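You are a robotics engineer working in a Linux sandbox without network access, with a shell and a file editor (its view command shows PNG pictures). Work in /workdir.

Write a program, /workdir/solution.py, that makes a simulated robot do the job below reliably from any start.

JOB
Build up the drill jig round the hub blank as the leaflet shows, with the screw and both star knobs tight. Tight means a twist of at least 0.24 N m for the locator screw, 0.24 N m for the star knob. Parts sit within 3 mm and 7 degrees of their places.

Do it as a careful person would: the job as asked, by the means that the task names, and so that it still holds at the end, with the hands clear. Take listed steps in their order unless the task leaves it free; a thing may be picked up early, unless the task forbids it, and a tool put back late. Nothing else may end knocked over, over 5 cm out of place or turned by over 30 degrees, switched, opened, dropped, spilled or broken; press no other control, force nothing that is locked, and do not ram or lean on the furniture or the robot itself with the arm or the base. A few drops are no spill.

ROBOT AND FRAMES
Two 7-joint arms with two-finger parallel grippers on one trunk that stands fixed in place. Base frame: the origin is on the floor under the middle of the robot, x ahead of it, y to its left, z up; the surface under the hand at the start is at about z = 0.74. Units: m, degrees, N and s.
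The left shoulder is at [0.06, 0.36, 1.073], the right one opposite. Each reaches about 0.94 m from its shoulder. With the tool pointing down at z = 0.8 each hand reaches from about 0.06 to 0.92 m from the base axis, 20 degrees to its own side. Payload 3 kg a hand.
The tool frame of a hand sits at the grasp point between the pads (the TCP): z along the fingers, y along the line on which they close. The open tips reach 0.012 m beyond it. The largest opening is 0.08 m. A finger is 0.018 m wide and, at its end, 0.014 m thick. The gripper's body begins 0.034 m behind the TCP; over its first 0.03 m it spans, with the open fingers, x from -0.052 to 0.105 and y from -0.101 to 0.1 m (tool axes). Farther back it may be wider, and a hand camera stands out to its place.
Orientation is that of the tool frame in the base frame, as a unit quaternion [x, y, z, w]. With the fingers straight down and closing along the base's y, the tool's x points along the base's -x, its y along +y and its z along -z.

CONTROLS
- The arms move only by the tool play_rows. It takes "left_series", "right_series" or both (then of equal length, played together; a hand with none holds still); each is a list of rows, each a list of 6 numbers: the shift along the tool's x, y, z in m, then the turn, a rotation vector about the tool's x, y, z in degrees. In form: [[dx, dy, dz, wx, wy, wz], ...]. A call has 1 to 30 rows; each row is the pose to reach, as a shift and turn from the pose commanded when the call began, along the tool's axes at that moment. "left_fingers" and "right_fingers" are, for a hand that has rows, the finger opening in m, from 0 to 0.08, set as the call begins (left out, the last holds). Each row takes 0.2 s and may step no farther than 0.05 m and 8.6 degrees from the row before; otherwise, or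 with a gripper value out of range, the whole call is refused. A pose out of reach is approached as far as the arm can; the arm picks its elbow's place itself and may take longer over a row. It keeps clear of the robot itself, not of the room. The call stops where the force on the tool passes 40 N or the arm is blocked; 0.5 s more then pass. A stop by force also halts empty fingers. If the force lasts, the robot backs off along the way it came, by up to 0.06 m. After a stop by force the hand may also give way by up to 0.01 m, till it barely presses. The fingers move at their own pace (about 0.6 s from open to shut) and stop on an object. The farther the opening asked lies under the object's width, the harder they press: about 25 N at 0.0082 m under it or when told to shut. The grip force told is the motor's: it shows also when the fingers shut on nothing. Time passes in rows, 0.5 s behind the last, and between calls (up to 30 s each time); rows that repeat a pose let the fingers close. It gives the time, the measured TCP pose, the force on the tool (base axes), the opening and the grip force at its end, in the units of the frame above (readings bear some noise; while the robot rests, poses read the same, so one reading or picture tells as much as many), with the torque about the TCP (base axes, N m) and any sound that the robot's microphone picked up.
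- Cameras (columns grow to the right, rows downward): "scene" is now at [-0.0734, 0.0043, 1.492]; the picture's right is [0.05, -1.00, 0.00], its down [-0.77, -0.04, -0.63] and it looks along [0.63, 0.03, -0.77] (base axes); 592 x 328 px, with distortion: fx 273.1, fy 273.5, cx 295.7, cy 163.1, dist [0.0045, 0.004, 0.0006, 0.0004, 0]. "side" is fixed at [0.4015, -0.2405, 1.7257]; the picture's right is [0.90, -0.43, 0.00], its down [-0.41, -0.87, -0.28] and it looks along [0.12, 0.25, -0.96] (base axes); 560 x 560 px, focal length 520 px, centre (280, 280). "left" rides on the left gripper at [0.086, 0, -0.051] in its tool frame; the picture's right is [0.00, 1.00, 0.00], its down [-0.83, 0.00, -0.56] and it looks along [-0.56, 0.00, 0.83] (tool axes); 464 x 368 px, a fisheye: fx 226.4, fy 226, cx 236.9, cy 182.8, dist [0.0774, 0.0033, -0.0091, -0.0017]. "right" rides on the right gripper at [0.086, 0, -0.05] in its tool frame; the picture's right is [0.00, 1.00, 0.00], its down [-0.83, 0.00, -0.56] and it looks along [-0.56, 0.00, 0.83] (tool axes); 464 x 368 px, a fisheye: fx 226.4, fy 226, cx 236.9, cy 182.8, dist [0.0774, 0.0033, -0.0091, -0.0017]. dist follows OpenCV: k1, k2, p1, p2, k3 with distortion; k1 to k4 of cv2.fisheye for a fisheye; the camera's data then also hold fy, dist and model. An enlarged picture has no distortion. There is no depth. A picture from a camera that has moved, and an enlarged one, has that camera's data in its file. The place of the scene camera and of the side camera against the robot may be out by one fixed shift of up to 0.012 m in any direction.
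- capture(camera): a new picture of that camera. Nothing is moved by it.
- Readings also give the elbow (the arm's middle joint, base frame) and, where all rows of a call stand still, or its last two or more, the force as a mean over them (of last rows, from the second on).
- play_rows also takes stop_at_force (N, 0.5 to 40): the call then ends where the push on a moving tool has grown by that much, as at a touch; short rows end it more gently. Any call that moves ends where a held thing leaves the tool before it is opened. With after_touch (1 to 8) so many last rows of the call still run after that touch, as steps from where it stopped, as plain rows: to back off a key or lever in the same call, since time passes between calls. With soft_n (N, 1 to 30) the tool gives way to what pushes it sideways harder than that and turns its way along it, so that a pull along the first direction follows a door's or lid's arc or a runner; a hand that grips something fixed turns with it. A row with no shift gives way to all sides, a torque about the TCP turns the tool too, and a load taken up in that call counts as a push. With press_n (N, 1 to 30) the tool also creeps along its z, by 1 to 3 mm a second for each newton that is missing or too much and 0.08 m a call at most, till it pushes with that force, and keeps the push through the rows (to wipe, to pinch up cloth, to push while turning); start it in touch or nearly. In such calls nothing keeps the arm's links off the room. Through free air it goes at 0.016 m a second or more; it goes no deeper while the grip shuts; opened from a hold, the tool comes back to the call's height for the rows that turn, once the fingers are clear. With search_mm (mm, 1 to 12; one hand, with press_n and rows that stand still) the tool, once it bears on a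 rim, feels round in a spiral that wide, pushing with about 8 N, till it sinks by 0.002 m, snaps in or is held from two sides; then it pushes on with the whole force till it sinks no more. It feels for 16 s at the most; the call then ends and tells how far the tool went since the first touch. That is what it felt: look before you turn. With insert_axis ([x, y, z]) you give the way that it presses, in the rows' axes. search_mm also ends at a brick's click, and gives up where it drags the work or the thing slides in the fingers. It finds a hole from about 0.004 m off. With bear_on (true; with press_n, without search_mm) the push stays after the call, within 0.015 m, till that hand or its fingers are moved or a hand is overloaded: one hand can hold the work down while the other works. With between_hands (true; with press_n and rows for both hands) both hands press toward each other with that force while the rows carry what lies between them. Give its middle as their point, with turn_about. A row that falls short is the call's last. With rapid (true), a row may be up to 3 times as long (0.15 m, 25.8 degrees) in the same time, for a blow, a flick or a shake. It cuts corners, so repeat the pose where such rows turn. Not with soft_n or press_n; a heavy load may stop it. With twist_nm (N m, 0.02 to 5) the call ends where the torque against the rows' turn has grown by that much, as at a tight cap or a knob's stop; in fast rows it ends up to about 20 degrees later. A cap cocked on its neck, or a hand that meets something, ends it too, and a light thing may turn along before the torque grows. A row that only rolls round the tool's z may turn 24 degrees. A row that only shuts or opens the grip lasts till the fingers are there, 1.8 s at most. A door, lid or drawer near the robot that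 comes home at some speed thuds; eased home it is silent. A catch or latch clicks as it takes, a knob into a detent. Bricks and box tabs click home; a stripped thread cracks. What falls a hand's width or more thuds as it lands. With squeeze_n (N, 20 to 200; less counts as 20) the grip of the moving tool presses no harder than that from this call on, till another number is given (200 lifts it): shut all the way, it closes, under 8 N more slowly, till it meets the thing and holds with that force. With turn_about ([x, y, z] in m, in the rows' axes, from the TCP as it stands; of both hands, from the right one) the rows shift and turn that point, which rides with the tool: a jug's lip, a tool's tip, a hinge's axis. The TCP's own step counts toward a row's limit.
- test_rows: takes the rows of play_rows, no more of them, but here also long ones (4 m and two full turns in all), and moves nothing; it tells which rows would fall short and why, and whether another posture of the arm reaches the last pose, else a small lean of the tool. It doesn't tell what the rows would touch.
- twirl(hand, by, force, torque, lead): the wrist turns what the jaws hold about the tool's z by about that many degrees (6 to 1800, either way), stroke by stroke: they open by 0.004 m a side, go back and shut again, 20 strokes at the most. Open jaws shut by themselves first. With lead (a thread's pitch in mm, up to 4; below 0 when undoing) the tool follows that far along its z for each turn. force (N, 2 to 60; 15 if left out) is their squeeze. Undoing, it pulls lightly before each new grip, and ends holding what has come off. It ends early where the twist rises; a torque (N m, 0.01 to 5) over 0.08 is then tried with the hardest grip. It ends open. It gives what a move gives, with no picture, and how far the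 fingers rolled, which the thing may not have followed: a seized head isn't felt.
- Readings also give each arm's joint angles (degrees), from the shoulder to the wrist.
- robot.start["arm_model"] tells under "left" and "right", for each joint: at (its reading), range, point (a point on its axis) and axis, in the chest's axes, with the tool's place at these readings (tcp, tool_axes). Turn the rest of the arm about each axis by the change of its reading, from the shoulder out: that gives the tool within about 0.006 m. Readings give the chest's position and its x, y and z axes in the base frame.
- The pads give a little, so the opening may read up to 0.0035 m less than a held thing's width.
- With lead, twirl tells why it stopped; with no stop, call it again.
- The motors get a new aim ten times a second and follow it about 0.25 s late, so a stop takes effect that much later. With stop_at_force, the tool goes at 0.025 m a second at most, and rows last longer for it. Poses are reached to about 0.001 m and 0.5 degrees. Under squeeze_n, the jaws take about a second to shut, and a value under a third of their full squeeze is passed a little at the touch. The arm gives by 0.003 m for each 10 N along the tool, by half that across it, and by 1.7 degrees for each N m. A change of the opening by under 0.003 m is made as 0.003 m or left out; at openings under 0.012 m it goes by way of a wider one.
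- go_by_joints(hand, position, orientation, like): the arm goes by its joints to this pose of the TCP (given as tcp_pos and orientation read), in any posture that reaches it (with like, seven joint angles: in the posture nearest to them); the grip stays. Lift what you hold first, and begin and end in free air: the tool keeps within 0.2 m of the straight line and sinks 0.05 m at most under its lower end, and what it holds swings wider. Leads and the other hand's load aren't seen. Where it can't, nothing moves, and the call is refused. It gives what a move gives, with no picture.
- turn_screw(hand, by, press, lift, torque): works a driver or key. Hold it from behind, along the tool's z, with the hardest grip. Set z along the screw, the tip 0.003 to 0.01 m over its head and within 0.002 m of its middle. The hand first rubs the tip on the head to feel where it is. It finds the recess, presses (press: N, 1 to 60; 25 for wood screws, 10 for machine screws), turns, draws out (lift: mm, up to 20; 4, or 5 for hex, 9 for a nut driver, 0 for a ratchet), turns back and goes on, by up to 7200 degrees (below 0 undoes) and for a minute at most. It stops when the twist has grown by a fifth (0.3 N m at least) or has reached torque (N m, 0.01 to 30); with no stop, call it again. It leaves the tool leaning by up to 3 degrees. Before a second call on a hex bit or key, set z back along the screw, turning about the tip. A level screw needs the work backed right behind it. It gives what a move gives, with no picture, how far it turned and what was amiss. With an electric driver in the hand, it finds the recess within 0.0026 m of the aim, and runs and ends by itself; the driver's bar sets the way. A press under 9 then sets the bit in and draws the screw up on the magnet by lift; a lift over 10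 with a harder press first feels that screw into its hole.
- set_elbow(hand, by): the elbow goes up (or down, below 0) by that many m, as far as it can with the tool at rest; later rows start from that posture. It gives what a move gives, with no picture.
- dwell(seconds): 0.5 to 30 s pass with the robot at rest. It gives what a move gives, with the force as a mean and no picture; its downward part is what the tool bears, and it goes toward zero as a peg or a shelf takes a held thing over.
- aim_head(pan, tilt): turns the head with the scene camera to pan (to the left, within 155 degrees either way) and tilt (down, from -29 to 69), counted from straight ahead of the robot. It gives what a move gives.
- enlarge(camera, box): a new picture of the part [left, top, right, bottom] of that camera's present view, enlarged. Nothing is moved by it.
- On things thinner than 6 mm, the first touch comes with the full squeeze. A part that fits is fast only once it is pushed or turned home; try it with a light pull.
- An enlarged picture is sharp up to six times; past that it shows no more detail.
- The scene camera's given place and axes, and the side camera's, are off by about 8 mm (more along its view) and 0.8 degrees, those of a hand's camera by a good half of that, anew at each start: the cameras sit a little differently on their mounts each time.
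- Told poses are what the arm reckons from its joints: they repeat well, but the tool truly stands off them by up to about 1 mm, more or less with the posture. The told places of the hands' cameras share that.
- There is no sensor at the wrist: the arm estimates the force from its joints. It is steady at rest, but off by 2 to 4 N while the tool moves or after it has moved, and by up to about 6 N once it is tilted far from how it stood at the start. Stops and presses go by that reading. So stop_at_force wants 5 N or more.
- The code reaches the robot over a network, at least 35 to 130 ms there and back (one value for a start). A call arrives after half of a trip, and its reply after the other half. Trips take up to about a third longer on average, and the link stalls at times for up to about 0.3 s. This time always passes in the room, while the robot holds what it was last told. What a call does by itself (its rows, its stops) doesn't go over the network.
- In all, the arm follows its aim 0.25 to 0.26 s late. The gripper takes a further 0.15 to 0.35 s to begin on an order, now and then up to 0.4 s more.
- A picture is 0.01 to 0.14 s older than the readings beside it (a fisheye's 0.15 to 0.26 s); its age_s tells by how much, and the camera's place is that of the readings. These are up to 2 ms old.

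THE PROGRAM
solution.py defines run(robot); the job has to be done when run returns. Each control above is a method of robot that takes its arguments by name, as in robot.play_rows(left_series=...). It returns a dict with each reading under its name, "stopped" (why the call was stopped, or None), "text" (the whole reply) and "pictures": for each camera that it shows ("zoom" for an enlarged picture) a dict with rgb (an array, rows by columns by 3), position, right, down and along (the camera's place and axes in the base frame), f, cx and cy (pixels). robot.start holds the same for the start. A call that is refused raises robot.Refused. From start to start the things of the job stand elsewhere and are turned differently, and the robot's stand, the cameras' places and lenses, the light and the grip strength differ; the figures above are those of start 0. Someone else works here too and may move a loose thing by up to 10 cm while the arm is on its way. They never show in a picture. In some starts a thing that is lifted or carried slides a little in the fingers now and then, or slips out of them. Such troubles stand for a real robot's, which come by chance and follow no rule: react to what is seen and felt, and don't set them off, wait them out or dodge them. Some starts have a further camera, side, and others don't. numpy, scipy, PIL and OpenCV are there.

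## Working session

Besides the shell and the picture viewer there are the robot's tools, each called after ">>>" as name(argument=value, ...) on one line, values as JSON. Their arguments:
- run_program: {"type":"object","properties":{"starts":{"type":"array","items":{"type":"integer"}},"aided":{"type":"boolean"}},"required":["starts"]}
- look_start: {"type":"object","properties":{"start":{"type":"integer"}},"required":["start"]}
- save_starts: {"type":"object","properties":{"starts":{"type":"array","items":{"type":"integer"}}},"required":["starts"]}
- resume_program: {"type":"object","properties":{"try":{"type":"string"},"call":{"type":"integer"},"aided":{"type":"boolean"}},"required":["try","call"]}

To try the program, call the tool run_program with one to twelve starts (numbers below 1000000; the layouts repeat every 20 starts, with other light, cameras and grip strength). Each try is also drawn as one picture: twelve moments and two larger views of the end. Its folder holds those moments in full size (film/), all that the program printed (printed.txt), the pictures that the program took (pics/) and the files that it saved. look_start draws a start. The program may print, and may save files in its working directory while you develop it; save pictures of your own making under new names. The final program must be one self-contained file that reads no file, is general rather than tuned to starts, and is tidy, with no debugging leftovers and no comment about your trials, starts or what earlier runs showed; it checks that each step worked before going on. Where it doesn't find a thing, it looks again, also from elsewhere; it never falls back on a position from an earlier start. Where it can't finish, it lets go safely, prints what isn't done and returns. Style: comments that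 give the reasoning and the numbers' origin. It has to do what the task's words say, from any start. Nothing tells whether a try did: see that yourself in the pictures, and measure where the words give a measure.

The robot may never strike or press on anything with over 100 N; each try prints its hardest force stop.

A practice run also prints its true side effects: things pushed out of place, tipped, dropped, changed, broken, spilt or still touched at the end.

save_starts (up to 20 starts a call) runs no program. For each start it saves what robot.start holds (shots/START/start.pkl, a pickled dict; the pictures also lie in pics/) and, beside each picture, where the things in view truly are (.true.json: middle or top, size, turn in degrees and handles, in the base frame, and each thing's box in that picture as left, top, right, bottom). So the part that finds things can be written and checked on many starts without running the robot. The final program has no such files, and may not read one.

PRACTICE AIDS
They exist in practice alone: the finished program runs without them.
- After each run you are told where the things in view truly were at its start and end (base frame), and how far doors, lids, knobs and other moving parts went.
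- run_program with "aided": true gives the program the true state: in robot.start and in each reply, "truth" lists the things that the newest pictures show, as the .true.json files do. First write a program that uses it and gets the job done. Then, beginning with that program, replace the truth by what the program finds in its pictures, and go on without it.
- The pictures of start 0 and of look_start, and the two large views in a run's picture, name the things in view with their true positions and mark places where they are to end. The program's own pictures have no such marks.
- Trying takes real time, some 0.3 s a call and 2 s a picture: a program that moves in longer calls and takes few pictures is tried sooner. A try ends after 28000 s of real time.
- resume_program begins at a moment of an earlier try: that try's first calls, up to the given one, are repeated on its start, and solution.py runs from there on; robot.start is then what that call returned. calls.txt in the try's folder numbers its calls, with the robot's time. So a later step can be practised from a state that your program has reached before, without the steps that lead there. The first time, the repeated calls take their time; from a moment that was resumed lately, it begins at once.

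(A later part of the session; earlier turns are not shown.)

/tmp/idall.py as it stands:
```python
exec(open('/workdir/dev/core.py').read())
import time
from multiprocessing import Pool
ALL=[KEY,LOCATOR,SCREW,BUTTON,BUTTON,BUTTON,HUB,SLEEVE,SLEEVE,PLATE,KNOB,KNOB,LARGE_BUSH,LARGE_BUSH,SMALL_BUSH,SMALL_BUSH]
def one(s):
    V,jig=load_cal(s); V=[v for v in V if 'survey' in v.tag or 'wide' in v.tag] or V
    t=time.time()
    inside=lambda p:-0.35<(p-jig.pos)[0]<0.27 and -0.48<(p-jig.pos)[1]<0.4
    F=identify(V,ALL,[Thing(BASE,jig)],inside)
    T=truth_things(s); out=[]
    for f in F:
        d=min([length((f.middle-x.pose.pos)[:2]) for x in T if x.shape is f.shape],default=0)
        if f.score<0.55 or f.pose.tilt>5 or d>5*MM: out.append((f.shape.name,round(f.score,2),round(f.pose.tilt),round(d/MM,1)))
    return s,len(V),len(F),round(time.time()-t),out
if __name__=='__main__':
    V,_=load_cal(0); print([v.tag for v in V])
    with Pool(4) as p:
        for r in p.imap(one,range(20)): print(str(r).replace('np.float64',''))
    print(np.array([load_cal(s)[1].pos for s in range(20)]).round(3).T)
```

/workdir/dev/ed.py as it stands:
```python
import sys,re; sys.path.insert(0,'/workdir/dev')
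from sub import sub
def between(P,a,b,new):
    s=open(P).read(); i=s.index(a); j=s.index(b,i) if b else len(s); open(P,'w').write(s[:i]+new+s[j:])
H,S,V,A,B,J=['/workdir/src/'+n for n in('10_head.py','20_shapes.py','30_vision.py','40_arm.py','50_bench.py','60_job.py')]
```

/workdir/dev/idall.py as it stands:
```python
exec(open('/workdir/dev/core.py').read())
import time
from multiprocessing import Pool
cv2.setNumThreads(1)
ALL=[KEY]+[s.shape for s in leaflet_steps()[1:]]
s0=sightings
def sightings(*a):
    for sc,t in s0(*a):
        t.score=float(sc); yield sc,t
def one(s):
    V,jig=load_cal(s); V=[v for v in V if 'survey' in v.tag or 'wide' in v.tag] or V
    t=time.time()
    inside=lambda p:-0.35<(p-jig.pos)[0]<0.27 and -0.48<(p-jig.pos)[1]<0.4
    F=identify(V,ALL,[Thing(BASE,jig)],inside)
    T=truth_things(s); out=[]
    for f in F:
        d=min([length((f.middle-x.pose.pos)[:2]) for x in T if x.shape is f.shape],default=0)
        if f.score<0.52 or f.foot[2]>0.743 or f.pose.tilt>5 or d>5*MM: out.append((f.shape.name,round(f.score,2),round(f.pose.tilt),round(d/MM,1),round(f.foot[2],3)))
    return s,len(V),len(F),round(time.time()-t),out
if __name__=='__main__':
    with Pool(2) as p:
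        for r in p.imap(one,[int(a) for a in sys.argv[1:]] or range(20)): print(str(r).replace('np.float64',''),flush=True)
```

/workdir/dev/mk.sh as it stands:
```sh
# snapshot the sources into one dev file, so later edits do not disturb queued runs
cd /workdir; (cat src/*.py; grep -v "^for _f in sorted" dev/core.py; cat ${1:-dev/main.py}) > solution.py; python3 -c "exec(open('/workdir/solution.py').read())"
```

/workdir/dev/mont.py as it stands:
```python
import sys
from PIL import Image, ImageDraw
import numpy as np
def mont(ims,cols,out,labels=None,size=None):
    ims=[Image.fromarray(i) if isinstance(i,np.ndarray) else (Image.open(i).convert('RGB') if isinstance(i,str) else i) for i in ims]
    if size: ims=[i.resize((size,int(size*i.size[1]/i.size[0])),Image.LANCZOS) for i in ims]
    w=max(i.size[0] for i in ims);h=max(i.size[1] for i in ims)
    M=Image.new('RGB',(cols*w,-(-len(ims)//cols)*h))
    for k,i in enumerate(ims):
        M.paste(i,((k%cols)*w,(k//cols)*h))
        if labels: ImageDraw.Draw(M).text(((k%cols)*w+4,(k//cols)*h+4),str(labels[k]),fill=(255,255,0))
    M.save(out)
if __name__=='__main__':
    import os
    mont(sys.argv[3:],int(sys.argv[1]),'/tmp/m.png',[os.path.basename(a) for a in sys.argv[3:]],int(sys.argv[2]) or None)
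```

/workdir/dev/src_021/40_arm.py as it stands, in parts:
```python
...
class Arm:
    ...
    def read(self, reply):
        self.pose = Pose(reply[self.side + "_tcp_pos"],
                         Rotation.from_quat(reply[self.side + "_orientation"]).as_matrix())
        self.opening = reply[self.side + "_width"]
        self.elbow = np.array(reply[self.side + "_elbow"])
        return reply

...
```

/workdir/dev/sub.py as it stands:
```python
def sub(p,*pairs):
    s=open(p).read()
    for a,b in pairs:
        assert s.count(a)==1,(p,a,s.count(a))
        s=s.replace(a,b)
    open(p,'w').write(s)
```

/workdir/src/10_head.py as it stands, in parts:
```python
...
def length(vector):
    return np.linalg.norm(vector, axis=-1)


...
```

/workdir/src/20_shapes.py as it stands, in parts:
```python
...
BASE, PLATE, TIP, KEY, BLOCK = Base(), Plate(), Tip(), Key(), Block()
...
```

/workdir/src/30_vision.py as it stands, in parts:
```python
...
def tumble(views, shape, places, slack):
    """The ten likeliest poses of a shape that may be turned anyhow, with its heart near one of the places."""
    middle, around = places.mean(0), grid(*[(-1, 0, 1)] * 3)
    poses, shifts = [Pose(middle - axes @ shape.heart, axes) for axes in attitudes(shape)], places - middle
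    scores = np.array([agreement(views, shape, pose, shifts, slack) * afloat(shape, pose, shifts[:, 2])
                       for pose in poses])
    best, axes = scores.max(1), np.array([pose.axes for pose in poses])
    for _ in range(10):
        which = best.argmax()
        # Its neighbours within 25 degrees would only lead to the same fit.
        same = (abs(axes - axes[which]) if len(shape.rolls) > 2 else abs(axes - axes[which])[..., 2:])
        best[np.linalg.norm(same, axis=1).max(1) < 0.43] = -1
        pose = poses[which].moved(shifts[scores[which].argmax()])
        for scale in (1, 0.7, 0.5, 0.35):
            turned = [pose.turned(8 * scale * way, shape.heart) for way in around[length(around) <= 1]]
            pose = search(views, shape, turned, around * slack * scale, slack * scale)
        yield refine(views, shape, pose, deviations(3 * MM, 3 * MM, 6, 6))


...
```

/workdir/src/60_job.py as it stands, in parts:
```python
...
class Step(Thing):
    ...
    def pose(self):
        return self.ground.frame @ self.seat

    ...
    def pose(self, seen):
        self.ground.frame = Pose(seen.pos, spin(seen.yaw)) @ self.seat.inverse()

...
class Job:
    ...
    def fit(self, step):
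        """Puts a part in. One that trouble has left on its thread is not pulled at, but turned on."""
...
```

```bash
cd /workdir && sed -n 351,700p src/60_job.py
```

```text
    def find_again(self, arm, ground):
        """Seeks the base or the block from higher up, as far round as someone may have pushed it."""
        arm.move(overhead(arm.aim), rest=1)
        pose, fit = locate([arm.look(ground.middle, 0.4)], ground.shape, ground.pose, 0.11,
                           deviations(5 * MM, MM, 0.01, 5), steps(45, 5))
        if fit > 0.35:
            ground.pose = pose

    # -- Picking up and setting down ----------------------------------------

    def can_fit(self, arm, shape):
        """Whether the arm reaches the place where the next thing of this shape is needed."""
        return arm.spare_reach(overhead(Pose(self.next_step(shape).pose.pos, DOWN))) > 15 * MM

    def best_grip(self, part, built):
        """The least awkward way to take a part, as (cost, arm, grip)."""
        shape, options = part.shape, []
        grips = [grip for pitch in shape.pitches for grip in grasps(shape, pitch)]
        if not part.upright and shape.most_tilt >= 90:  # the hub and the plate cannot be handed over
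            grips += pinches(part)
        for arm in self.arms:
            in_reach = self.can_fit(arm, shape)
            for grip in grips:
                # Unless it can be fitted or handed over like this, it has to be set down and taken again.
                hold = grip.tool.inverse()
                detour = 0 if ready(hold) and in_reach or passable(shape, hold) else 4 if by_top(hold) else 10
                options.append((grip.handicap + detour, arm, grip))
        points = self.obstacles([thing for thing in built + self.loose if thing is not part], part.pose.pos)
        best = np.inf, None, None
        for handicap, arm, grip in sorted(options, key=lambda option: option[0]):
            if handicap < best[0]:
                tool = part.pose @ grip.tool
                cost = handicap + self.cost(arm, tool, grip.opening, points)
                if cost < best[0]:
                    best = min(best, (cost + 2 * blind(tool, points), arm, grip), key=lambda option: option[0])
        return best

    def close_in(self, arm, part, grip, in_air=False):
        """From 70 mm away, brings the fingers round the part by sight, and shuts them."""
        shape, views = part.shape, []
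        rise, tilt = (0.1 * MM, 0.01) if part.upright else (2 * MM, 1)
        span = max(2 * shape.radius, shape.height * (not part.upright))
        for gap, reach in ((70 * MM, 9 * MM), (25 * MM, 3 * MM), (0, 2 * MM)):
            goal = backed_off(part.pose @ grip.tool, gap)
            if views and arm.go(goal, stride=5 * MM, rest=1, stop_at_force=10) and arm.gap_to(goal) > 2 * MM:
                raise Trouble(f"the hand met something on its way to the {shape.name}")
            view = arm.look(part.middle, span + 26 * MM + 2 * reach)
            yaws = steps(12, 4) if part.upright and not views and len(shape.search_yaws) > 1 else (0,)
            pose, fit = locate([view], shape, part.pose, reach, deviations(5 * MM, rise, tilt, 5), yaws,
                               part.pose.axes if in_air else np.eye(3))
            if fit > 0.25:
                views.append(view)
                part.pose = refine(views, shape, pose, deviations(3 * MM, 3 * MM, tilt, 3)) if len(views) > 1 else pose
            elif gap:  # in the last look a neighbour may hide it
                raise Trouble(f"the {shape.name} is not where it was")
        if arm.gap_to(part.pose @ grip.tool) > 0.7 * MM:
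            arm.go(part.pose @ grip.tool, stride=MM, rest=1, stop_at_force=10)
        arm.seize(part, grip)

    def take(self, parts):
        """Shuts the fingers on the easiest of the parts, or on one that has fallen on the jig; gives the arm."""
        def on_jig(part):
            return part.middle[2] > self.floor + BASE.height and self.base.gap_to(part.middle) < 10 * MM

        options = [(*self.best_grip(part, self.done), part) for part in parts]
        cost, arm, grip, part = min(options, key=lambda option: option[0] - 50 * on_jig(option[3]))
        self.loose.remove(part)
        self.lost = part
        if cost == np.inf:
            raise Trouble(f"the hands cannot get at the {part.shape.name}")
        self.bumps.append(part.pose @ grip.tool)  # like its being lost, this holds until it is in the hand
        self.travel(arm, backed_off(part.pose @ grip.tool, 70 * MM), fingers=grip.opening)
        self.close_in(arm, part, grip)
        self.bumps.pop()
        self.lost = None
        if part.shape is KEY and self.rack.ground.frame is None:
            self.rack.pose = part.pose
        return arm

    def pick(self, parts):
        arm = self.take(parts)
        arm.move(arm.aim.raised(self.rack.entry + 5 * MM if arm.held.shape is KEY else 12 * MM), stride=6 * MM)
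        return arm

    def release(self, arm):
        arm.let_go()
        arm.move(backed_off(arm.aim, 45 * MM), rest=1)

    def best_pose(self, arm, poses, handicaps=0):
        """Of poses for the held thing at one place, the index of the one that is least awkward for the hand."""
        points = self.obstacles(self.done + self.loose, poses[0].pos)
        costs = [self.cost(arm, arm.tool_for(pose), arm.ajar, points) for pose in poses]
        if min(costs) == np.inf:
            raise Trouble(f"the {arm.side} arm cannot bring the {arm.held.shape.name} to its place")
        return int(np.argmin(np.add(costs, handicaps)))

    def set_down(self, arm):
        """Sets the held part down on a free spot: upright if the grip allows, else as it hangs in the hand."""
        def wanted(places):
            near = (length((places - arm.shoulder)[..., :2]) < 0.72) & (arm.cramped(places) == 0)
            return near & (places[..., 0] < self.base.pose.pos[0] + 0.03)

        shape, hold = arm.held
        spot = min(self.bench.free_spots(self.done + self.loose, wanted),
                   key=lambda spot: self.best_grip(Thing(shape, Pose(spot)), self.steps)[0])
        axes = np.eye(3) if by_top(hold) else DOWN @ hold.axes
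        pose = Pose(spot - axes @ UP * shape.height / 2, axes)
        bottom = min(pose.out(shape.skin)[:, 2].min(), lowest(arm.tool_for(pose), arm.ajar) - 2 * MM)
        poses = [pose.raised(self.floor - bottom).spun(yaw, UP * shape.height / 2) for yaw in range(0, 360, 30)]
        retaking = 0 if by_top(hold) else [min(self.best_grip(Thing(shape, pose), self.done)[0], 50) for pose in poses]
        part = Thing(shape, poses[self.best_pose(arm, poses, retaking)])
        self.carry(arm, arm.tool_for(part.pose).raised(25 * MM))
        arm.see_held()
        goal = arm.tool_for(part.pose)
        arm.move(goal.raised(6 * MM), stride=8 * MM, stop_at_force=20)
        arm.go(goal.raised(-8 * MM), stride=1.5 * MM, stop_at_force=7)
        arm.check_hold()
        if arm.pose.pos[2] > goal.pos[2] + 5 * MM:
            self.bench.rule_out(spot)
            raise Trouble(f"there is no room to set the {shape.name} down")
        self.lost = part
        self.release(arm)
        if not part.upright:  # it may have tipped or rolled
            fit, part = self.examine(part)
            if fit < DOUBTFUL:
                raise Trouble(f"the {shape.name} has not stayed where it was put")
        self.loose.append(part)
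        self.lost = None

    def hand_over(self, giver):
        """Rights a fallen part: both hands lean towards each other, and the free one takes it by its top."""
        (shape, hold), taker = giver.held, self.other(giver)
        lean = turn([0, (hold.tilt - 180) / 2, 0])
        self.carry(giver, Pose([0.45, 0, TRAVEL], hand_axes(-90 * giver.sign) @ lean))
        giver.check_hold()
        part = Thing(shape, giver.pose @ hold)
        grip = min(grasps(shape), key=lambda grip: abs(taker.coordinates(part.pose @ grip.tool)[6] + 80 * taker.sign))
        taker.move(*(backed_off(part.pose @ grip.tool, gap) for gap in (0.2, 70 * MM)), rest=1, fingers=grip.opening)
        giver.trusted = False  # if this fails, the part is laid down and taken anew
        self.close_in(taker, part, grip, in_air=True)
        self.release(giver)

    def put_away(self, arm):
        if arm.held.shape is KEY and by_top(arm.held.pose):
            self.insert(arm, self.rack)
            self.loose.append(Thing(KEY, self.rack.pose))
            self.release(arm)
        else:
            self.set_down(arm)

    def fetch(self, shape):
        """Ends with a thing of this shape held straight from its top; gives the arm."""
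        for _ in range(8):
            arm = next((arm for arm in self.arms if arm.held), None)
            parts = [part for part in self.loose if part.shape is shape]
            if arm is None and not parts:
                self.lost = Thing(shape, self.base.pose)
                raise Trouble(f"no {shape.name} has been seen")
            if arm is None:
                self.pick(parts)
            elif arm.held.shape is shape and arm.trusted and ready(arm.held.pose) and self.can_fit(arm, shape):
                return arm
            elif arm.held.shape is shape and arm.trusted and passable(*arm.held):
                self.hand_over(arm)
            else:
                self.put_away(arm)
        raise Trouble(f"the {shape.name} could not be taken by its top")

    def make_room(self):
        """Moves into the open those parts that the growing jig would shut in."""
        for arm in self.arms:
            if arm.held:
                self.set_down(arm)
        for part in [part for part in self.loose if part.shape.radius < 30 * MM]:
            last = max(k for k, step in enumerate(self.steps) if step.shape is part.shape)
            if self.best_grip(part, self.steps[:last])[0] > max(self.best_grip(part, self.done)[0] + 3, 7):
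                self.set_down(self.pick([part]))

    # -- Fitting the parts --------------------------------------------------

    def line_up(self, arm, step):
        """Brings the held thing over the step's seat by sight; gives the tool's pose for it there."""
        shape, views = arm.held.shape, []
        yaw = step.yaws[self.best_pose(arm, [step.pose.spun(yaw) for yaw in step.yaws])]
        for gap, around, reach in ((32 * MM, 150 * MM, 6 * MM), (14 * MM, 50 * MM, 2 * MM)):
            goal = arm.tool_for(step.pose.spun(yaw)).raised(step.entry + gap)
            if views:
                arm.move(goal, stride=20 * MM, rest=1)
            else:
                self.carry(arm, goal)
            arm.see_held()
            views.append(arm.look(step.pose.out(UP * (step.entry + gap / 3)), 2 * shape.radius + around))
            views[-1].blockers = self.done + [Thing(shape, arm.pose @ arm.held.pose)]
            if not self.see_host(views, step.host, reach):
                self.bumps.append(arm.tool_for(step.pose.spun(yaw)))
                self.find_again(arm, step.ground)
                raise Trouble(f"the {step.host.shape.name} is not where it was")
        return arm.tool_for(step.pose.spun(yaw))

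    def lower(self, arm, goal, entry):
        """Feels the held thing down to the goal from `entry` over it; gives how far it stays short."""
        arm.move(goal.raised(entry + 3 * MM), stride=2 * MM, rest=1)
        arm.settle(goal.raised(entry + 2 * MM))
        arm.go(goal.raised(-4 * MM), stride=1.5 * MM, stop_at_force=8)
        for _ in range(2):
            arm.check_hold()
            if arm.pose.pos[2] - goal.pos[2] < min(2 * MM, 0.3 * entry):
                break
            arm.search()
        return arm.pose.pos[2] - goal.pos[2]

    def insert(self, arm, step):
        """Sets the held thing into its seat or onto its thread; gives the tool's pose for it when home."""
        goal = self.line_up(arm, step)
        if step.lead and not ready(arm.held.pose):
            raise Trouble(f"the {step.shape.name} has turned in the fingers")
        # After a touch the hand gives way, so a seated part reads up to 3 mm short.
        if self.lower(arm, goal.raised(step.thread), step.entry - step.thread) > 3.2 * MM:
            self.bumps.append(goal)
            arm.trusted = False
            arm.move(arm.aim.at_height(goal.pos[2] + step.entry + 10 * MM), stride=3 * MM)
            raise Trouble(f"the {step.shape.name} does not go into its place")
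        return goal

    def screw_down(self, arm, step, goal):
        """Turns the part between the fingers down its thread; they end open."""
        torque = TIGHT if step.shape is KNOB else 0.12  # the screw is tightened with the key
        arm.held = None
        left = arm.pose.pos[2] - goal.pos[2] - 1.5 * MM
        for _ in range(6):
            reply = arm.work(self.robot.twirl, by=1800, force=20, torque=torque, lead=step.lead)
            if "torque asked for" in (reply["stopped"] or ""):
                return
            # The hand lags behind the thread, so it is brought down to where the part must be by now.
            left = max(left - reply["fingers rolled"] / 360 * step.lead * MM, 0)
            arm.go(arm.aim.at_height(goal.pos[2] + left), stride=1.5 * MM, stop_at_force=8)
        raise Trouble(f"the {step.shape.name} does not get tight")

    def seated(self, arm, step, reach):
        """Whether the part is seen in its seat, with the jig within `reach` of where it was."""
        shape = step.shape
        views = [arm.look(step.middle, 2 * shape.radius + 64 * MM + 2 * reach)]
        views[0].blockers = self.done + [step]
        self.see_host(views, step.host, reach)
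        poses = [step.pose.spun(yaw) for yaw in (shape.search_yaws if shape is KNOB else (0,))]
        fits = []
        # One view hardly tells a shift along its ray, so a place over the seat has to match clearly better.
        for rise, handicap in ((0, 0), (step.entry + 3 * MM, 0.08)):
            pose = search(views, shape, poses, (steps(rise / 2, 0.5 * MM) + rise / 2)[:, None] * UP, 0.7 * MM)
            pose = refine(views, shape, pose, deviations(0.5 * MM, 0.5 * MM, 0.01, 5))
            fits.append((match(views, shape, pose) - handicap, pose))
        fit, pose = max(fits, key=lambda option: option[0])
        return fit > 0.4 and length(pose.pos - step.pose.pos) < 2.5 * MM

    def fit(self, step):
        """Puts a part in. One that trouble has left on its thread is not pulled at, but turned on."""
        caught = [part for part in self.loose if step.has_caught(part)]
        if caught:
            arm = self.take(caught)
            goal = arm.aim.raised(step.pose.pos[2] - (arm.pose @ arm.held.pose).pos[2])
        else:
            arm = self.fetch(step.shape)
            goal = self.insert(arm, step)
        self.lost = Thing(*step)  # until it is seen in its seat
        if step.lead:
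            self.screw_down(arm, step, goal)
        self.release(arm)
        if not self.seated(arm, step, 3 * MM):
            self.travel(arm, Pose(arm.aim.raised(40 * MM).pos, hand_axes(arm.middle_yaw(goal.pos) + 45 * arm.sign)))
            if not self.seated(arm, step, 9 * MM):
                self.bumps.append(goal)
                raise Trouble(f"the {step.shape.name} is not seen in its seat")
        self.done.append(step)
        self.lost = None

    def tighten(self, screw):
        """Tightens the locator screw with the key."""
        head = Step(KEY, height=(screw.seat.pos[2] + SCREW.height - TIP.low) / MM, host=screw.host,
                    entry=18)  # from that much higher the black tip is seen beside the black head
        arm = self.fetch(KEY)
        goal = self.line_up(arm, head)
        arm.move(goal.raised(7 * MM), stride=8 * MM)
        arm.settle(goal.raised(4 * MM))
        report = arm.work(self.robot.turn_screw, by=1080, press=10, lift=5, torque=TIGHT)["stopped"]
        slack = arm.aim
        # The proof is a slow further turn, which has to meet clearly more than the twist asked for.
        stopped = arm.go([slack.spun(-angle) for angle in range(1, 16)], twist_nm=0.33)
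        arm.move(slack, rest=1)  # drawn out under twist, the key would drag the jig along
        arm.move(slack.raised(15 * MM), stride=3 * MM)
        if "torque grew" not in (stopped or ""):
            self.bumps.append(slack)
            raise Trouble(f"the key has not tightened the screw: {report}")

    def return_key(self):
        holding = [arm for arm in self.arms if arm.held and by_top(arm.held.pose)]
        self.put_away(holding[0] if holding else self.fetch(KEY))

    # -- Keeping going ------------------------------------------------------

    def recover(self):
        """After trouble the hands draw back and go up, with whatever they still hold."""
        for arm in self.arms:
            if arm.held and not arm.holds():
                arm.held, self.lost = None, Thing(arm.held.shape, arm.pose @ arm.held.pose)
            if not arm.parked:
                arm.go(backed_off(arm.aim, 25 * MM), stride=5 * MM)
                if not arm.held:
                    arm.go(overhead(arm.aim))

    def attempt(self, action, *arguments):
        """Tries an action up to eight times; tells whether it worked."""
        for _ in range(8):
            try:
                if self.lost:
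                    self.find_lost()
                action(*arguments)
                return True
            except (Trouble, self.robot.Refused) as trouble:
                print(f"Setback: {trouble}.")
                self.recover()
        self.lost = None
        return False

    def leave(self, arm, put):
        """Leaves the hand empty and clear of the work."""
        if arm.held:
            put(arm)
        self.park(arm)

    def build(self):
        """Works through the tasks as far as they succeed; gives the words for those left undone."""
        undone, stuck = [], False
        for words, action, *arguments in self.tasks:
            if stuck or not self.attempt(action, *arguments):
                undone.append(words)
                stuck = stuck or action not in (self.make_room, self.return_key)  # nothing builds on these
        for arm in sorted(self.arms, key=lambda arm: arm.held is None):
            if not any(self.attempt(self.leave, arm, put) for put in (self.put_away, self.set_down)):
                undone.append(f"empty and withdraw the {arm.side} hand")
        return undone


def run(robot):
    undone = Job(robot).build()
    print("Not done: " + "; ".join(undone) + "." if undone else "The jig is built.")
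```

```bash
cd /workdir && sed -i 's/f\.foot\[2\]/f.pose.pos[2]/g' dev/idall.py && cat dev/core.py | head -120 && cat dev/main.py && (time OMP_NUM_THREADS=1 python3 dev/idall.py) 2>&1 | cut -c1-400
```

```text
import glob,pickle,sys
sys.path.insert(0,'/workdir/dev')
for _f in sorted(glob.glob('/workdir/src/*.py')): exec(compile(open(_f).read(),_f,'exec'))
from mont import mont
np.set_printoptions(suppress=True,linewidth=200,precision=4)
def draw(view,items,scale=1):
    im=cv2.resize(view.rgb,None,fx=scale,fy=scale,interpolation=cv2.INTER_CUBIC).copy()
    for shape,pose in items:
        for u in view.outline(shape,pose)[1]:
            cv2.circle(im,tuple(np.round(((u+0.5)*scale-0.5)*16).astype(int)),16,(0,255,0) if getattr(shape,'paint','')!='steel' else (255,0,0),-1,cv2.LINE_AA,4)
    return im
def ortho(view,c,z,half,px):
    s=np.arange(-half,half,px); X,Y=np.meshgrid(-s,-s,indexing='ij')
    P=np.stack([c[0]+X,c[1]+Y,np.full_like(X,z)],-1)
    return sample(view.rgb,view.project(P))
def pack(v,tag=''):
    return dict(tag=tag,side=v.side,pic=dict(rgb=v.rgb,position=v.told.pos,right=v.told.axes[:,0],down=v.told.axes[:,1],along=v.told.axes[:,2],f=v.focal[0],fy=v.focal[1],cx=v.centre[0],cy=v.centre[1],dist=v.bend,model='fisheye' if v.bend is not None else None),tool=(v.tool.pos,v.tool.axes),opening=v.opening,mount=((v.told.inverse()@v.pose).pos,(v.told.inverse()@v.pose).axes))
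def unpack(d,mount=None):
    v=View(d['pic'],d.get('side','left'),mount or Pose(*d['mount']),Pose(*d['tool']),d['opening']); v.tag=d['tag']; return v
NOTES=[]
def note(tag,views,things,fit):
    """dev only: overlay pictures"""
    import os
    os.makedirs('ov',exist_ok=True)
    for v in views:
        n=len(NOTES); NOTES.append(pack(v,tag))
        NOTES[-1]['things']=[(t.shape.name,t.pose.pos,t.pose.axes) for t in things]
        NOTES[-1]['blockers']=[(t.shape.name,t.pose.pos,t.pose.axes) for t in v.blockers]
        pickle.dump(NOTES[-1],open(f'ov/{n:03d}.pkl','wb'))
        cv2.imwrite(f'ov/{n:03d}_{tag}.jpg',draw(v,things)[...,::-1])
        print(f'   [{n}] {tag} fit {fit:.2f}',[(t.pose.pos.round(4).tolist(),round(t.pose.yaw,1)) for t in things])
SHAPES={s.name:s for s in list(globals().values()) if isinstance(s,Shape)}
def layout_of(robot):
    T=pickle.load(open('/workdir/alltruth.pkl','rb'))
    now=np.array([t['centre'] for t in robot.start['truth']])
    return min(T,key=lambda k:np.linalg.norm(now[:,None]-np.array([t['centre'] for t in T[k]]),axis=2).min(1).sum()),T
def load_notes(run):
    out=[]
    for f in sorted(glob.glob(f'/workdir/runs/{run}/ov/*.pkl')):
        d=pickle.load(open(f,'rb')); v=unpack(d)
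        v.things=[Thing(SHAPES[n],Pose(p,a)) for n,p,a in d['things']]
        v.blockers=[Thing(SHAPES[n],Pose(p,a)) for n,p,a in d['blockers']]
        v.n=int(f[-7:-4]); out.append(v)
    return out
def bright(im,g=0.6): return (255*(im/255.)**g).astype(np.uint8)
class Timed:
    """dev only: real time per control, and the non-reading lines of replies"""
    def __init__(s,r): s.r=r; s.start=r.start; s.Refused=r.Refused; s.T={}; s.last=None; s.t=0
    def __getattr__(s,n):
        import time
        def f(**k):
            t=time.time(); rep=getattr(s.r,n)(**k); e=s.T.setdefault(n,[0,0]); e[0]+=1; e[1]+=time.time()-t
            if n in('twirl','turn_screw','set_elbow') or k.get('search_mm') or k.get('press_n') or (rep.get('stopped') and 'as much as was asked' not in rep['stopped']) or 'sound' in rep.get('text','') or 'short' in rep.get('text','') or 'reach' in rep.get('text',''):
                import re
                print('   >>',n,rep.get('t'),rep.get('stopped'),'|',' / '.join(l for l in rep['text'].split('\n') if not re.match(r'(left_|right_|chest|t:|head pan)',l))[:700])
            s.t=rep.get('t',s.t)
            if 'truth' in rep: s.last=rep['truth']
            return rep
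        return f
def load_start(s):
    f=glob.glob(f'/workdir/runs/00[89]_start{100+s}/views.pkl')[0]
    return [unpack(d) for d in pickle.load(open(f,'rb'))]
def load_cal(s):
    M=pickle.load(open('/workdir/dev/mounts.pkl','rb')); V=load_start(s)
    for v in V:
        side=v.tag.split()[0] if ' ' in v.tag else 'left'
        v.side=side; v.pose=v.told@Pose(*M[s,side][:2])
    return V,Pose(*M[s,'right'][2:])
def truth_things(s):
    T=pickle.load(open('/workdir/alltruth.pkl','rb'))
    return [Thing(SHAPES[t['name']],Pose([*t['centre'][:2],t['foot_top_z'][0]],spin(t['yaw']+(90 if t['name'] in('jig base','bush plate') else 0)))) for t in T[s%20]]
def found_things(s):
    return [Thing(SHAPES[n],Pose(p,a)) for n,p,a in pickle.load(open('/workdir/dev/found.pkl','rb'))[s]]
class Pk(pickle.Pickler):
    def persistent_id(s,o):
        if isinstance(o,type) and globals().get(o.__name__) is o and o.__module__==Pose.__module__: return ('c',o.__name__)
        if isinstance(o,Shape): return ('s',o.name)
        if isinstance(o,Timed): return ('r',)
def load_job(path,robot):
    class U(pickle.Unpickler):
        def persistent_load(s,p): return globals()[p[1]] if p[0]=='c' else SHAPES[p[1]] if p[0]=='s' else robot
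    job=U(open(path,'rb')).load()
    if job.bench and not hasattr(job.bench,'own'): job.bench.own=np.ones(job.bench.area.shape,bool)
    if robot:
        for a in job.arms: a.read(robot.start)
    return job
def true_of(robot,shape): return [{k:v for k,v in t.items() if k in('centre','yaw','tilt')} for t in robot.last or [] if t['name']==shape.name]
def brief(t): return (t.shape.name[:9],*t.middle.round(3).tolist(),round(t.pose.tilt))
def dev_run(robot,body):
    """dev only: log to a file, overlay every match outside the surveys"""
    import time,traceback,os
    global match,identify,close_fit,still_there
    out=sys.stdout; sys.stdout=open('log.txt','w',buffering=1); t0=time.time()
    robot=Timed(robot); m0,i0,c0,s0=match,identify,close_fit,still_there
    def m(views,shape,pose,slack=0.3*MM):
        f=m0(views,shape,pose,slack)
        name=sys._getframe(2 if sys._getframe(1).f_code.co_name=='locate' else 1).f_code.co_name
        if views and name not in('likeness','sightings','still_there'): note(name,views[-1:],[Thing(shape,pose)],f)
        return f
    def i(views,missing,*a,**k):
        r=i0(views,missing,*a,**k)
        print(f'   identified {len(r)} of {len(missing)}',[brief(t) for t in r]); return r
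    def c(views,guess,floor):
        t=time.time(); score,part=c0(views,guess,floor)
        print('   examined guess',brief(guess),'->',brief(part),f'{score:.2f} {time.time()-t:.0f}s; truth',true_of(robot,part.shape))
        note('examine',views,[part],score); return score,part
    def st(views,part):
        r=s0(views,part)
        if not r: print('   gone',brief(part))
        return r
    match,identify,close_fit,still_there=m,i,c,st
    def trace(cls,name,before=None,after=None):
        f0=getattr(cls,name)
        def f(*a,**k):
            if before: before(*a,**k)
            r=f0(*a,**k)
            if after: after(r,*a,**k)
            return r
        f.__name__=name
        setattr(cls,name,f)
_run=run
def run(robot):
    dev_run(robot,_run)
(0, 12, 16, 25, [])
(1, 12, 16, 26, [])
(2, 12, 16, 28, [('hex key', 0.45, 0, 0.0, (0.742)), ('small drill bush', 0.48, 0, (0.4), (0.74))])
(3, 12, 16, 28, [('hub blank', 0.49, 0, (4.2), (0.738)), ('hex key', 0.47, 0, 0.0, (0.741)), ('spacer sleeve', 0.43, 0, (4.2), (0.737)), ('centre locator', 0.41, 0, (4.6), (0.739))])
(4, 12, 15, 24, [])
(5, 12, 16, 27, [('hex key', 0.51, 0, 0.0, (0.74)), ('small drill bush', 0.38, 0, (1.6), (0.738))])
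(6, 12, 16, 24, [('hex key', 0.42, 0, 0.0, (0.738))])
(7, 12, 16, 28, [('hex key', 0.51, 0, 0.0, (0.739))])
(8, 12, 16, 24, [('hex key', 0.46, 0, 0.0, (0.741)), ('small drill bush', 0.43, 0, (0.4), (0.739))])
(9, 12, 16, 27, [])
(10, 12, 16, 31, [])
(11, 12, 16, 33, [('hex key', 0.48, 0, 0.0, (0.74)), ('small drill bush', 0.51, 0, (0.2), (0.74))])
(12, 12, 16, 28, [('hex key', 0.36, 0, 0.0, (0.74)), ('rest button', 0.81, 0, (0.4), (0.745)), ('rest button', 0.4, 0, (3.1), (0.737))])
(13, 12, 16, 27, [('hex key', 0.46, 0, 0.0, (0.743))])
(14, 12, 16, 26, [('hex key', 0.58, 0, 0.0, (0.743))])
(15, 12, 16, 25, [])
(16, 12, 16, 25, [])
(17, 12, 16, 27, [('hex key', 0.51, 0, 0.0, (0.74))])
(18, 12, 16, 22, [('hex key', 0.42, 0, 0.0, (0.74)), ('star knob', 0.48, 0, (1.6), (0.74))])
(19, 12, 16, 24, [])

real	4m33.240s
user	8m45.364s
sys	0m2.048s
```

```bash
cd /workdir && python3 - <<'E'
exec(open('/workdir/dev/ed.py').read())
sub(V,('''    best, axes = scores.max(1), np.array([pose.axes for pose in poses])
    for _ in range(10):
        which = best.argmax()
        # Its neighbours within 25 degrees would only lead to the same fit.
        same = (abs(axes - axes[which]) if len(shape.rolls) > 2 else abs(axes - axes[which])[..., 2:])
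        best[np.linalg.norm(same, axis=1).max(1) < 0.43] = -1
''','''    best = scores.max(1)
    axes = np.array([pose.axes.T if shape in (PLATE, KEY) else [pose.axis] for pose in poses])  # the rest are round
    for _ in range(10):
        which = best.argmax()
        best[length(axes - axes[which]).max(1) < 0.43] = -1  # within 25 degrees they would lead to the same fit
'''))
E
python3 dev/lint.py | tail -3; sh dev/mk.sh; cp -r src dev/src_022
```

```text
unknown attrs ['Refused', '_replace', 'play_rows', 'set_elbow', 'setter', 'start', 'turn_screw', 'twirl', 'x']
never used []
long lines [] lines 1898
```

>>> run_program(starts=[700,703,706,709])

```text
start 700: the program ran to its end; ended at 1199 s after 448 calls; force stops 0; side effects: none; picture: runs/022_start700/film.png
truly, at the start (base frame, m): jig base middle [0.635, 0.01, 0.783], turned -90.0 degrees; centre locator middle [0.522, 0.038, 0.753], turned 99.0 degrees; rest button middle [0.52, 0.129, 0.749], turned -4.0 degrees; rest button middle [0.375, -0.044, 0.749], turned 58.0 degrees; rest button middle [0.478, -0.047, 0.749], turned 29.0 degrees; hub blank middle [0.663, 0.191, 0.754], turned -134.0 degrees; bush plate middle [0.433, 0.18, 0.759], turned -88.0 degrees; spacer sleeve middle [0.4, -0.116, 0.761], turned -118.0 degrees; spacer sleeve middle [0.595, -0.288, 0.761], turned -159.0 degrees; large drill bush middle [0.751, -0.03, 0.751], turned 105.0 degrees; large drill bush middle [0.741, -0.092, 0.751], turned -14.0 degrees; small drill bush middle [0.389, -0.001, 0.751], turned 37.0 degrees; small drill bush middle [0.437, -0.022, 0.751], turned 158.0 degrees; locator screw middle [0.755, 0.08, 0.761], turned -90.0 degrees; star knob middle [0.443, 0.044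, 0.751], turned 73.0 degrees; star knob middle [0.628, -0.343, 0.751], turned 81.0 degrees
truly, at the end (base frame, m): jig base middle [0.635, 0.01, 0.783], turned -90.0 degrees; centre locator middle [0.634, 0.01, 0.77], turned 119.0 degrees; rest button middle [0.617, 0.041, 0.76], turned 25.0 degrees; rest button middle [0.671, 0.01, 0.76], turned -33.0 degrees; rest button middle [0.617, -0.021, 0.76], turned 179.0 degrees; hub blank middle [0.635, 0.01, 0.784], turned -154.0 degrees; bush plate middle [0.635, 0.01, 0.82], turned -90.0 degrees; spacer sleeve middle [0.634, -0.062, 0.781], turned -127.0 degrees; spacer sleeve middle [0.634, 0.082, 0.781], turned -129.0 degrees; large drill bush middle [0.61, 0.034, 0.814], turned -144.0 degrees; large drill bush middle [0.66, -0.015, 0.814], turned 87.0 degrees; small drill bush middle [0.66, 0.035, 0.814], turned 27.0 degrees; small drill bush middle [0.61, -0.015, 0.814], turned 148.0 degrees; locator screw middle [0.635, 0.01, 0.77], turned -180.0 degrees; star knob middle [0.635, 0.082, 0.825], turned 49.0 degrees; star knob middle [0.634, -0.062, 0.825], turned 97.0 degrees
The jig is built.

start 703: the program ran to its end; ended at 1352 s after 502 calls; force stops 0; side effects: none; picture: runs/022_start703/film.png
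truly, at the start (base frame, m): jig base middle [0.635, 0.06, 0.783], turned -90.0 degrees; centre locator middle [0.632, 0.309, 0.753], turned -42.0 degrees; rest button middle [0.754, -0.083, 0.749], turned 88.0 degrees; rest button middle [0.498, -0.065, 0.749], turned -62.0 degrees; rest button middle [0.77, -0.183, 0.749], turned 52.0 degrees; hub blank middle [0.725, 0.213, 0.754], turned -89.0 degrees; bush plate middle [0.438, 0.218, 0.759], turned 107.0 degrees; spacer sleeve middle [0.598, 0.194, 0.761], turned -13.0 degrees; spacer sleeve middle [0.403, -0.03, 0.761], turned -168.0 degrees; large drill bush middle [0.683, -0.211, 0.751], turned 47.0 degrees; large drill bush middle [0.638, -0.218, 0.751], turned 17.0 degrees; small drill bush middle [0.43, 0.06, 0.751], turned 122.0 degrees; small drill bush middle [0.746, -0.019, 0.751], turned -163.0 degrees; locator screw middle [0.77, 0.031, 0.761], turned -16.0 degrees; star knob middle [0.524, 0.028, 0.751], turned 48.0 degrees; star knob middle [0.478, -0.224, 0.751], turned 136.0 degrees
truly, at the end (base frame, m): jig base middle [0.633, 0.061, 0.783], turned -90.0 degrees; centre locator middle [0.634, 0.061, 0.77], turned -94.0 degrees; rest button middle [0.616, 0.03, 0.76], turned 149.0 degrees; rest button middle [0.67, 0.061, 0.76], turned -60.0 degrees; rest button middle [0.615, 0.093, 0.76], turned 142.0 degrees; hub blank middle [0.634, 0.061, 0.784], turned -99.0 degrees; bush plate middle [0.634, 0.061, 0.82], turned 90.0 degrees; spacer sleeve middle [0.634, -0.011, 0.781], turned -32.0 degrees; spacer sleeve middle [0.634, 0.133, 0.781], turned -166.0 degrees; large drill bush middle [0.609, 0.085, 0.814], turned 107.0 degrees; large drill bush middle [0.658, 0.036, 0.814], turned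 68.0 degrees; small drill bush middle [0.61, 0.036, 0.814], turned 112.0 degrees; small drill bush middle [0.658, 0.085, 0.814], turned -113.0 degrees; locator screw middle [0.633, 0.061, 0.77], turned -83.0 degrees; star knob middle [0.634, -0.011, 0.825], turned -53.0 degrees; star knob middle [0.633, 0.133, 0.825], turned 110.0 degrees
Setback: the spacer sleeve is not where it was.
The jig is built.

start 706: the program ran to its end; ended at 1351 s after 540 calls; force stops 0; side effects: none; picture: runs/022_start706/film.png
truly, at the start (base frame, m): jig base middle [0.635, 0.06, 0.783], turned -90.0 degrees; centre locator middle [0.447, 0.106, 0.753], turned -80.0 degrees; rest button middle [0.76, -0.081, 0.749], turned 175.0 degrees; rest button middle [0.461, -0.183, 0.749], turned -37.0 degrees; rest button middle [0.794, -0.183, 0.749], turned -168.0 degrees; hub blank middle [0.648, 0.218, 0.754], turned -99.0 degrees; bush plate middle [0.434, 0.304, 0.759], turned 84.0 degrees; spacer sleeve middle [0.488, 0.181, 0.761], turned -77.0 degrees; spacer sleeve middle [0.385, 0.102, 0.761], turned -179.0 degrees; large drill bush middle [0.748, 0.131, 0.751], turned -139.0 degrees; large drill bush middle [0.589, -0.223, 0.751], turned -152.0 degrees; small drill bush middle [0.691, -0.221, 0.751], turned 15.0 degrees; small drill bush middle [0.472, -0.053, 0.751], turned 72.0 degrees; locator screw middle [0.419, 0.153, 0.761], turned -146.0 degrees; star knob middle [0.512, 0.005, 0.751], turned -29.0 degrees; star knob middle [0.443, 0.009, 0.751], turned 12.0 degrees
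truly, at the end (base frame, m): jig base middle [0.627, 0.061, 0.783], turned -85.0 degrees; centre locator middle [0.627, 0.061, 0.77], turned -86.0 degrees; rest button middle [0.607, 0.091, 0.76], turned -89.0 degrees; rest button middle [0.612, 0.028, 0.76], turned -91.0 degrees; rest button middle [0.663, 0.064, 0.76], turned 137.0 degrees; hub blank middle [0.627, 0.061, 0.784], turned -105.0 degrees; bush plate middle [0.627, 0.061, 0.82], turned 95.0 degrees; spacer sleeve middle [0.634, -0.011, 0.781], turned -82.0 degrees; spacer sleeve middle [0.621, 0.133, 0.781], turned 176.0 degrees; large drill bush middle [0.654, 0.038, 0.814], turned 175.0 degrees; large drill bush middle [0.601, 0.084, 0.814], turned -96.0 degrees; small drill bush middle [0.65, 0.088, 0.814], turned 40.0 degrees; small drill bush middle [0.605, 0.034, 0.814], turned 97.0 degrees; locator screw middle [0.627, 0.061, 0.77], turned -178.0 degrees; star knob middle [0.633, -0.011, 0.825], turned 41.0 degrees; star knob middle [0.621, 0.133, 0.825], turned 61.0 degrees
Setback: the rest button is not where it was.
The jig is built.

start 709: the program ran to its end; ended at 1269 s after 520 calls; force stops 0; side effects: none; picture: runs/022_start709/film.png
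truly, at the start (base frame, m): jig base middle [0.535, 0.01, 0.783], turned -90.0 degrees; centre locator middle [0.29, -0.125, 0.753], turned -171.0 degrees; rest button middle [0.657, 0.022, 0.749], turned 33.0 degrees; rest button middle [0.657, -0.292, 0.749], turned -137.0 degrees; rest button middle [0.398, -0.076, 0.749], turned 63.0 degrees; hub blank middle [0.61, 0.212, 0.754], turned -103.0 degrees; bush plate middle [0.347, 0.179, 0.759], turned -91.0 degrees; spacer sleeve middle [0.47, -0.276, 0.761], turned 44.0 degrees; spacer sleeve middle [0.683, -0.217, 0.761], turned 140.0 degrees; large drill bush middle [0.523, -0.268, 0.751], turned 98.0 degrees; large drill bush middle [0.654, -0.145, 0.751], turned 34.0 degrees; small drill bush middle [0.413, -0.026, 0.751], turned -100.0 degrees; small drill bush middle [0.449, 0.149, 0.751], turned 118.0 degrees; locator screw middle [0.284, 0.029, 0.761], turned -149.0 degrees; star knob middle [0.292, -0.037, 0.751], turned 32.0 degrees; star knob middle [0.365, -0.275, 0.751], turned -11.0 degrees
truly, at the end (base frame, m): jig base middle [0.534, 0.011, 0.783], turned -90.0 degrees; centre locator middle [0.534, 0.01, 0.77], turned -178.0 degrees; rest button middle [0.516, 0.042, 0.76], turned 133.0 degrees; rest button middle [0.57, 0.011, 0.76], turned 172.0 degrees; rest button middle [0.517, -0.021, 0.76], turned 33.0 degrees; hub blank middle [0.534, 0.01, 0.784], turned -122.0 degrees; bush plate middle [0.534, 0.011, 0.82], turned 90.0 degrees; spacer sleeve middle [0.534, -0.062, 0.781], turned 64.0 degrees; spacer sleeve middle [0.534, 0.083, 0.781], turned 169.0 degrees; large drill bush middle [0.509, 0.035, 0.814], turned 149.0 degrees; large drill bush middle [0.559, -0.014, 0.814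], turned 128.0 degrees; small drill bush middle [0.509, -0.014, 0.814], turned -56.0 degrees; small drill bush middle [0.559, 0.035, 0.814], turned 89.0 degrees; locator screw middle [0.534, 0.011, 0.77], turned -144.0 degrees; star knob middle [0.534, 0.083, 0.825], turned -2.0 degrees; star knob middle [0.534, -0.061, 0.825], turned -20.0 degrees
Setback: no centre locator has been seen.
The jig is built.
```

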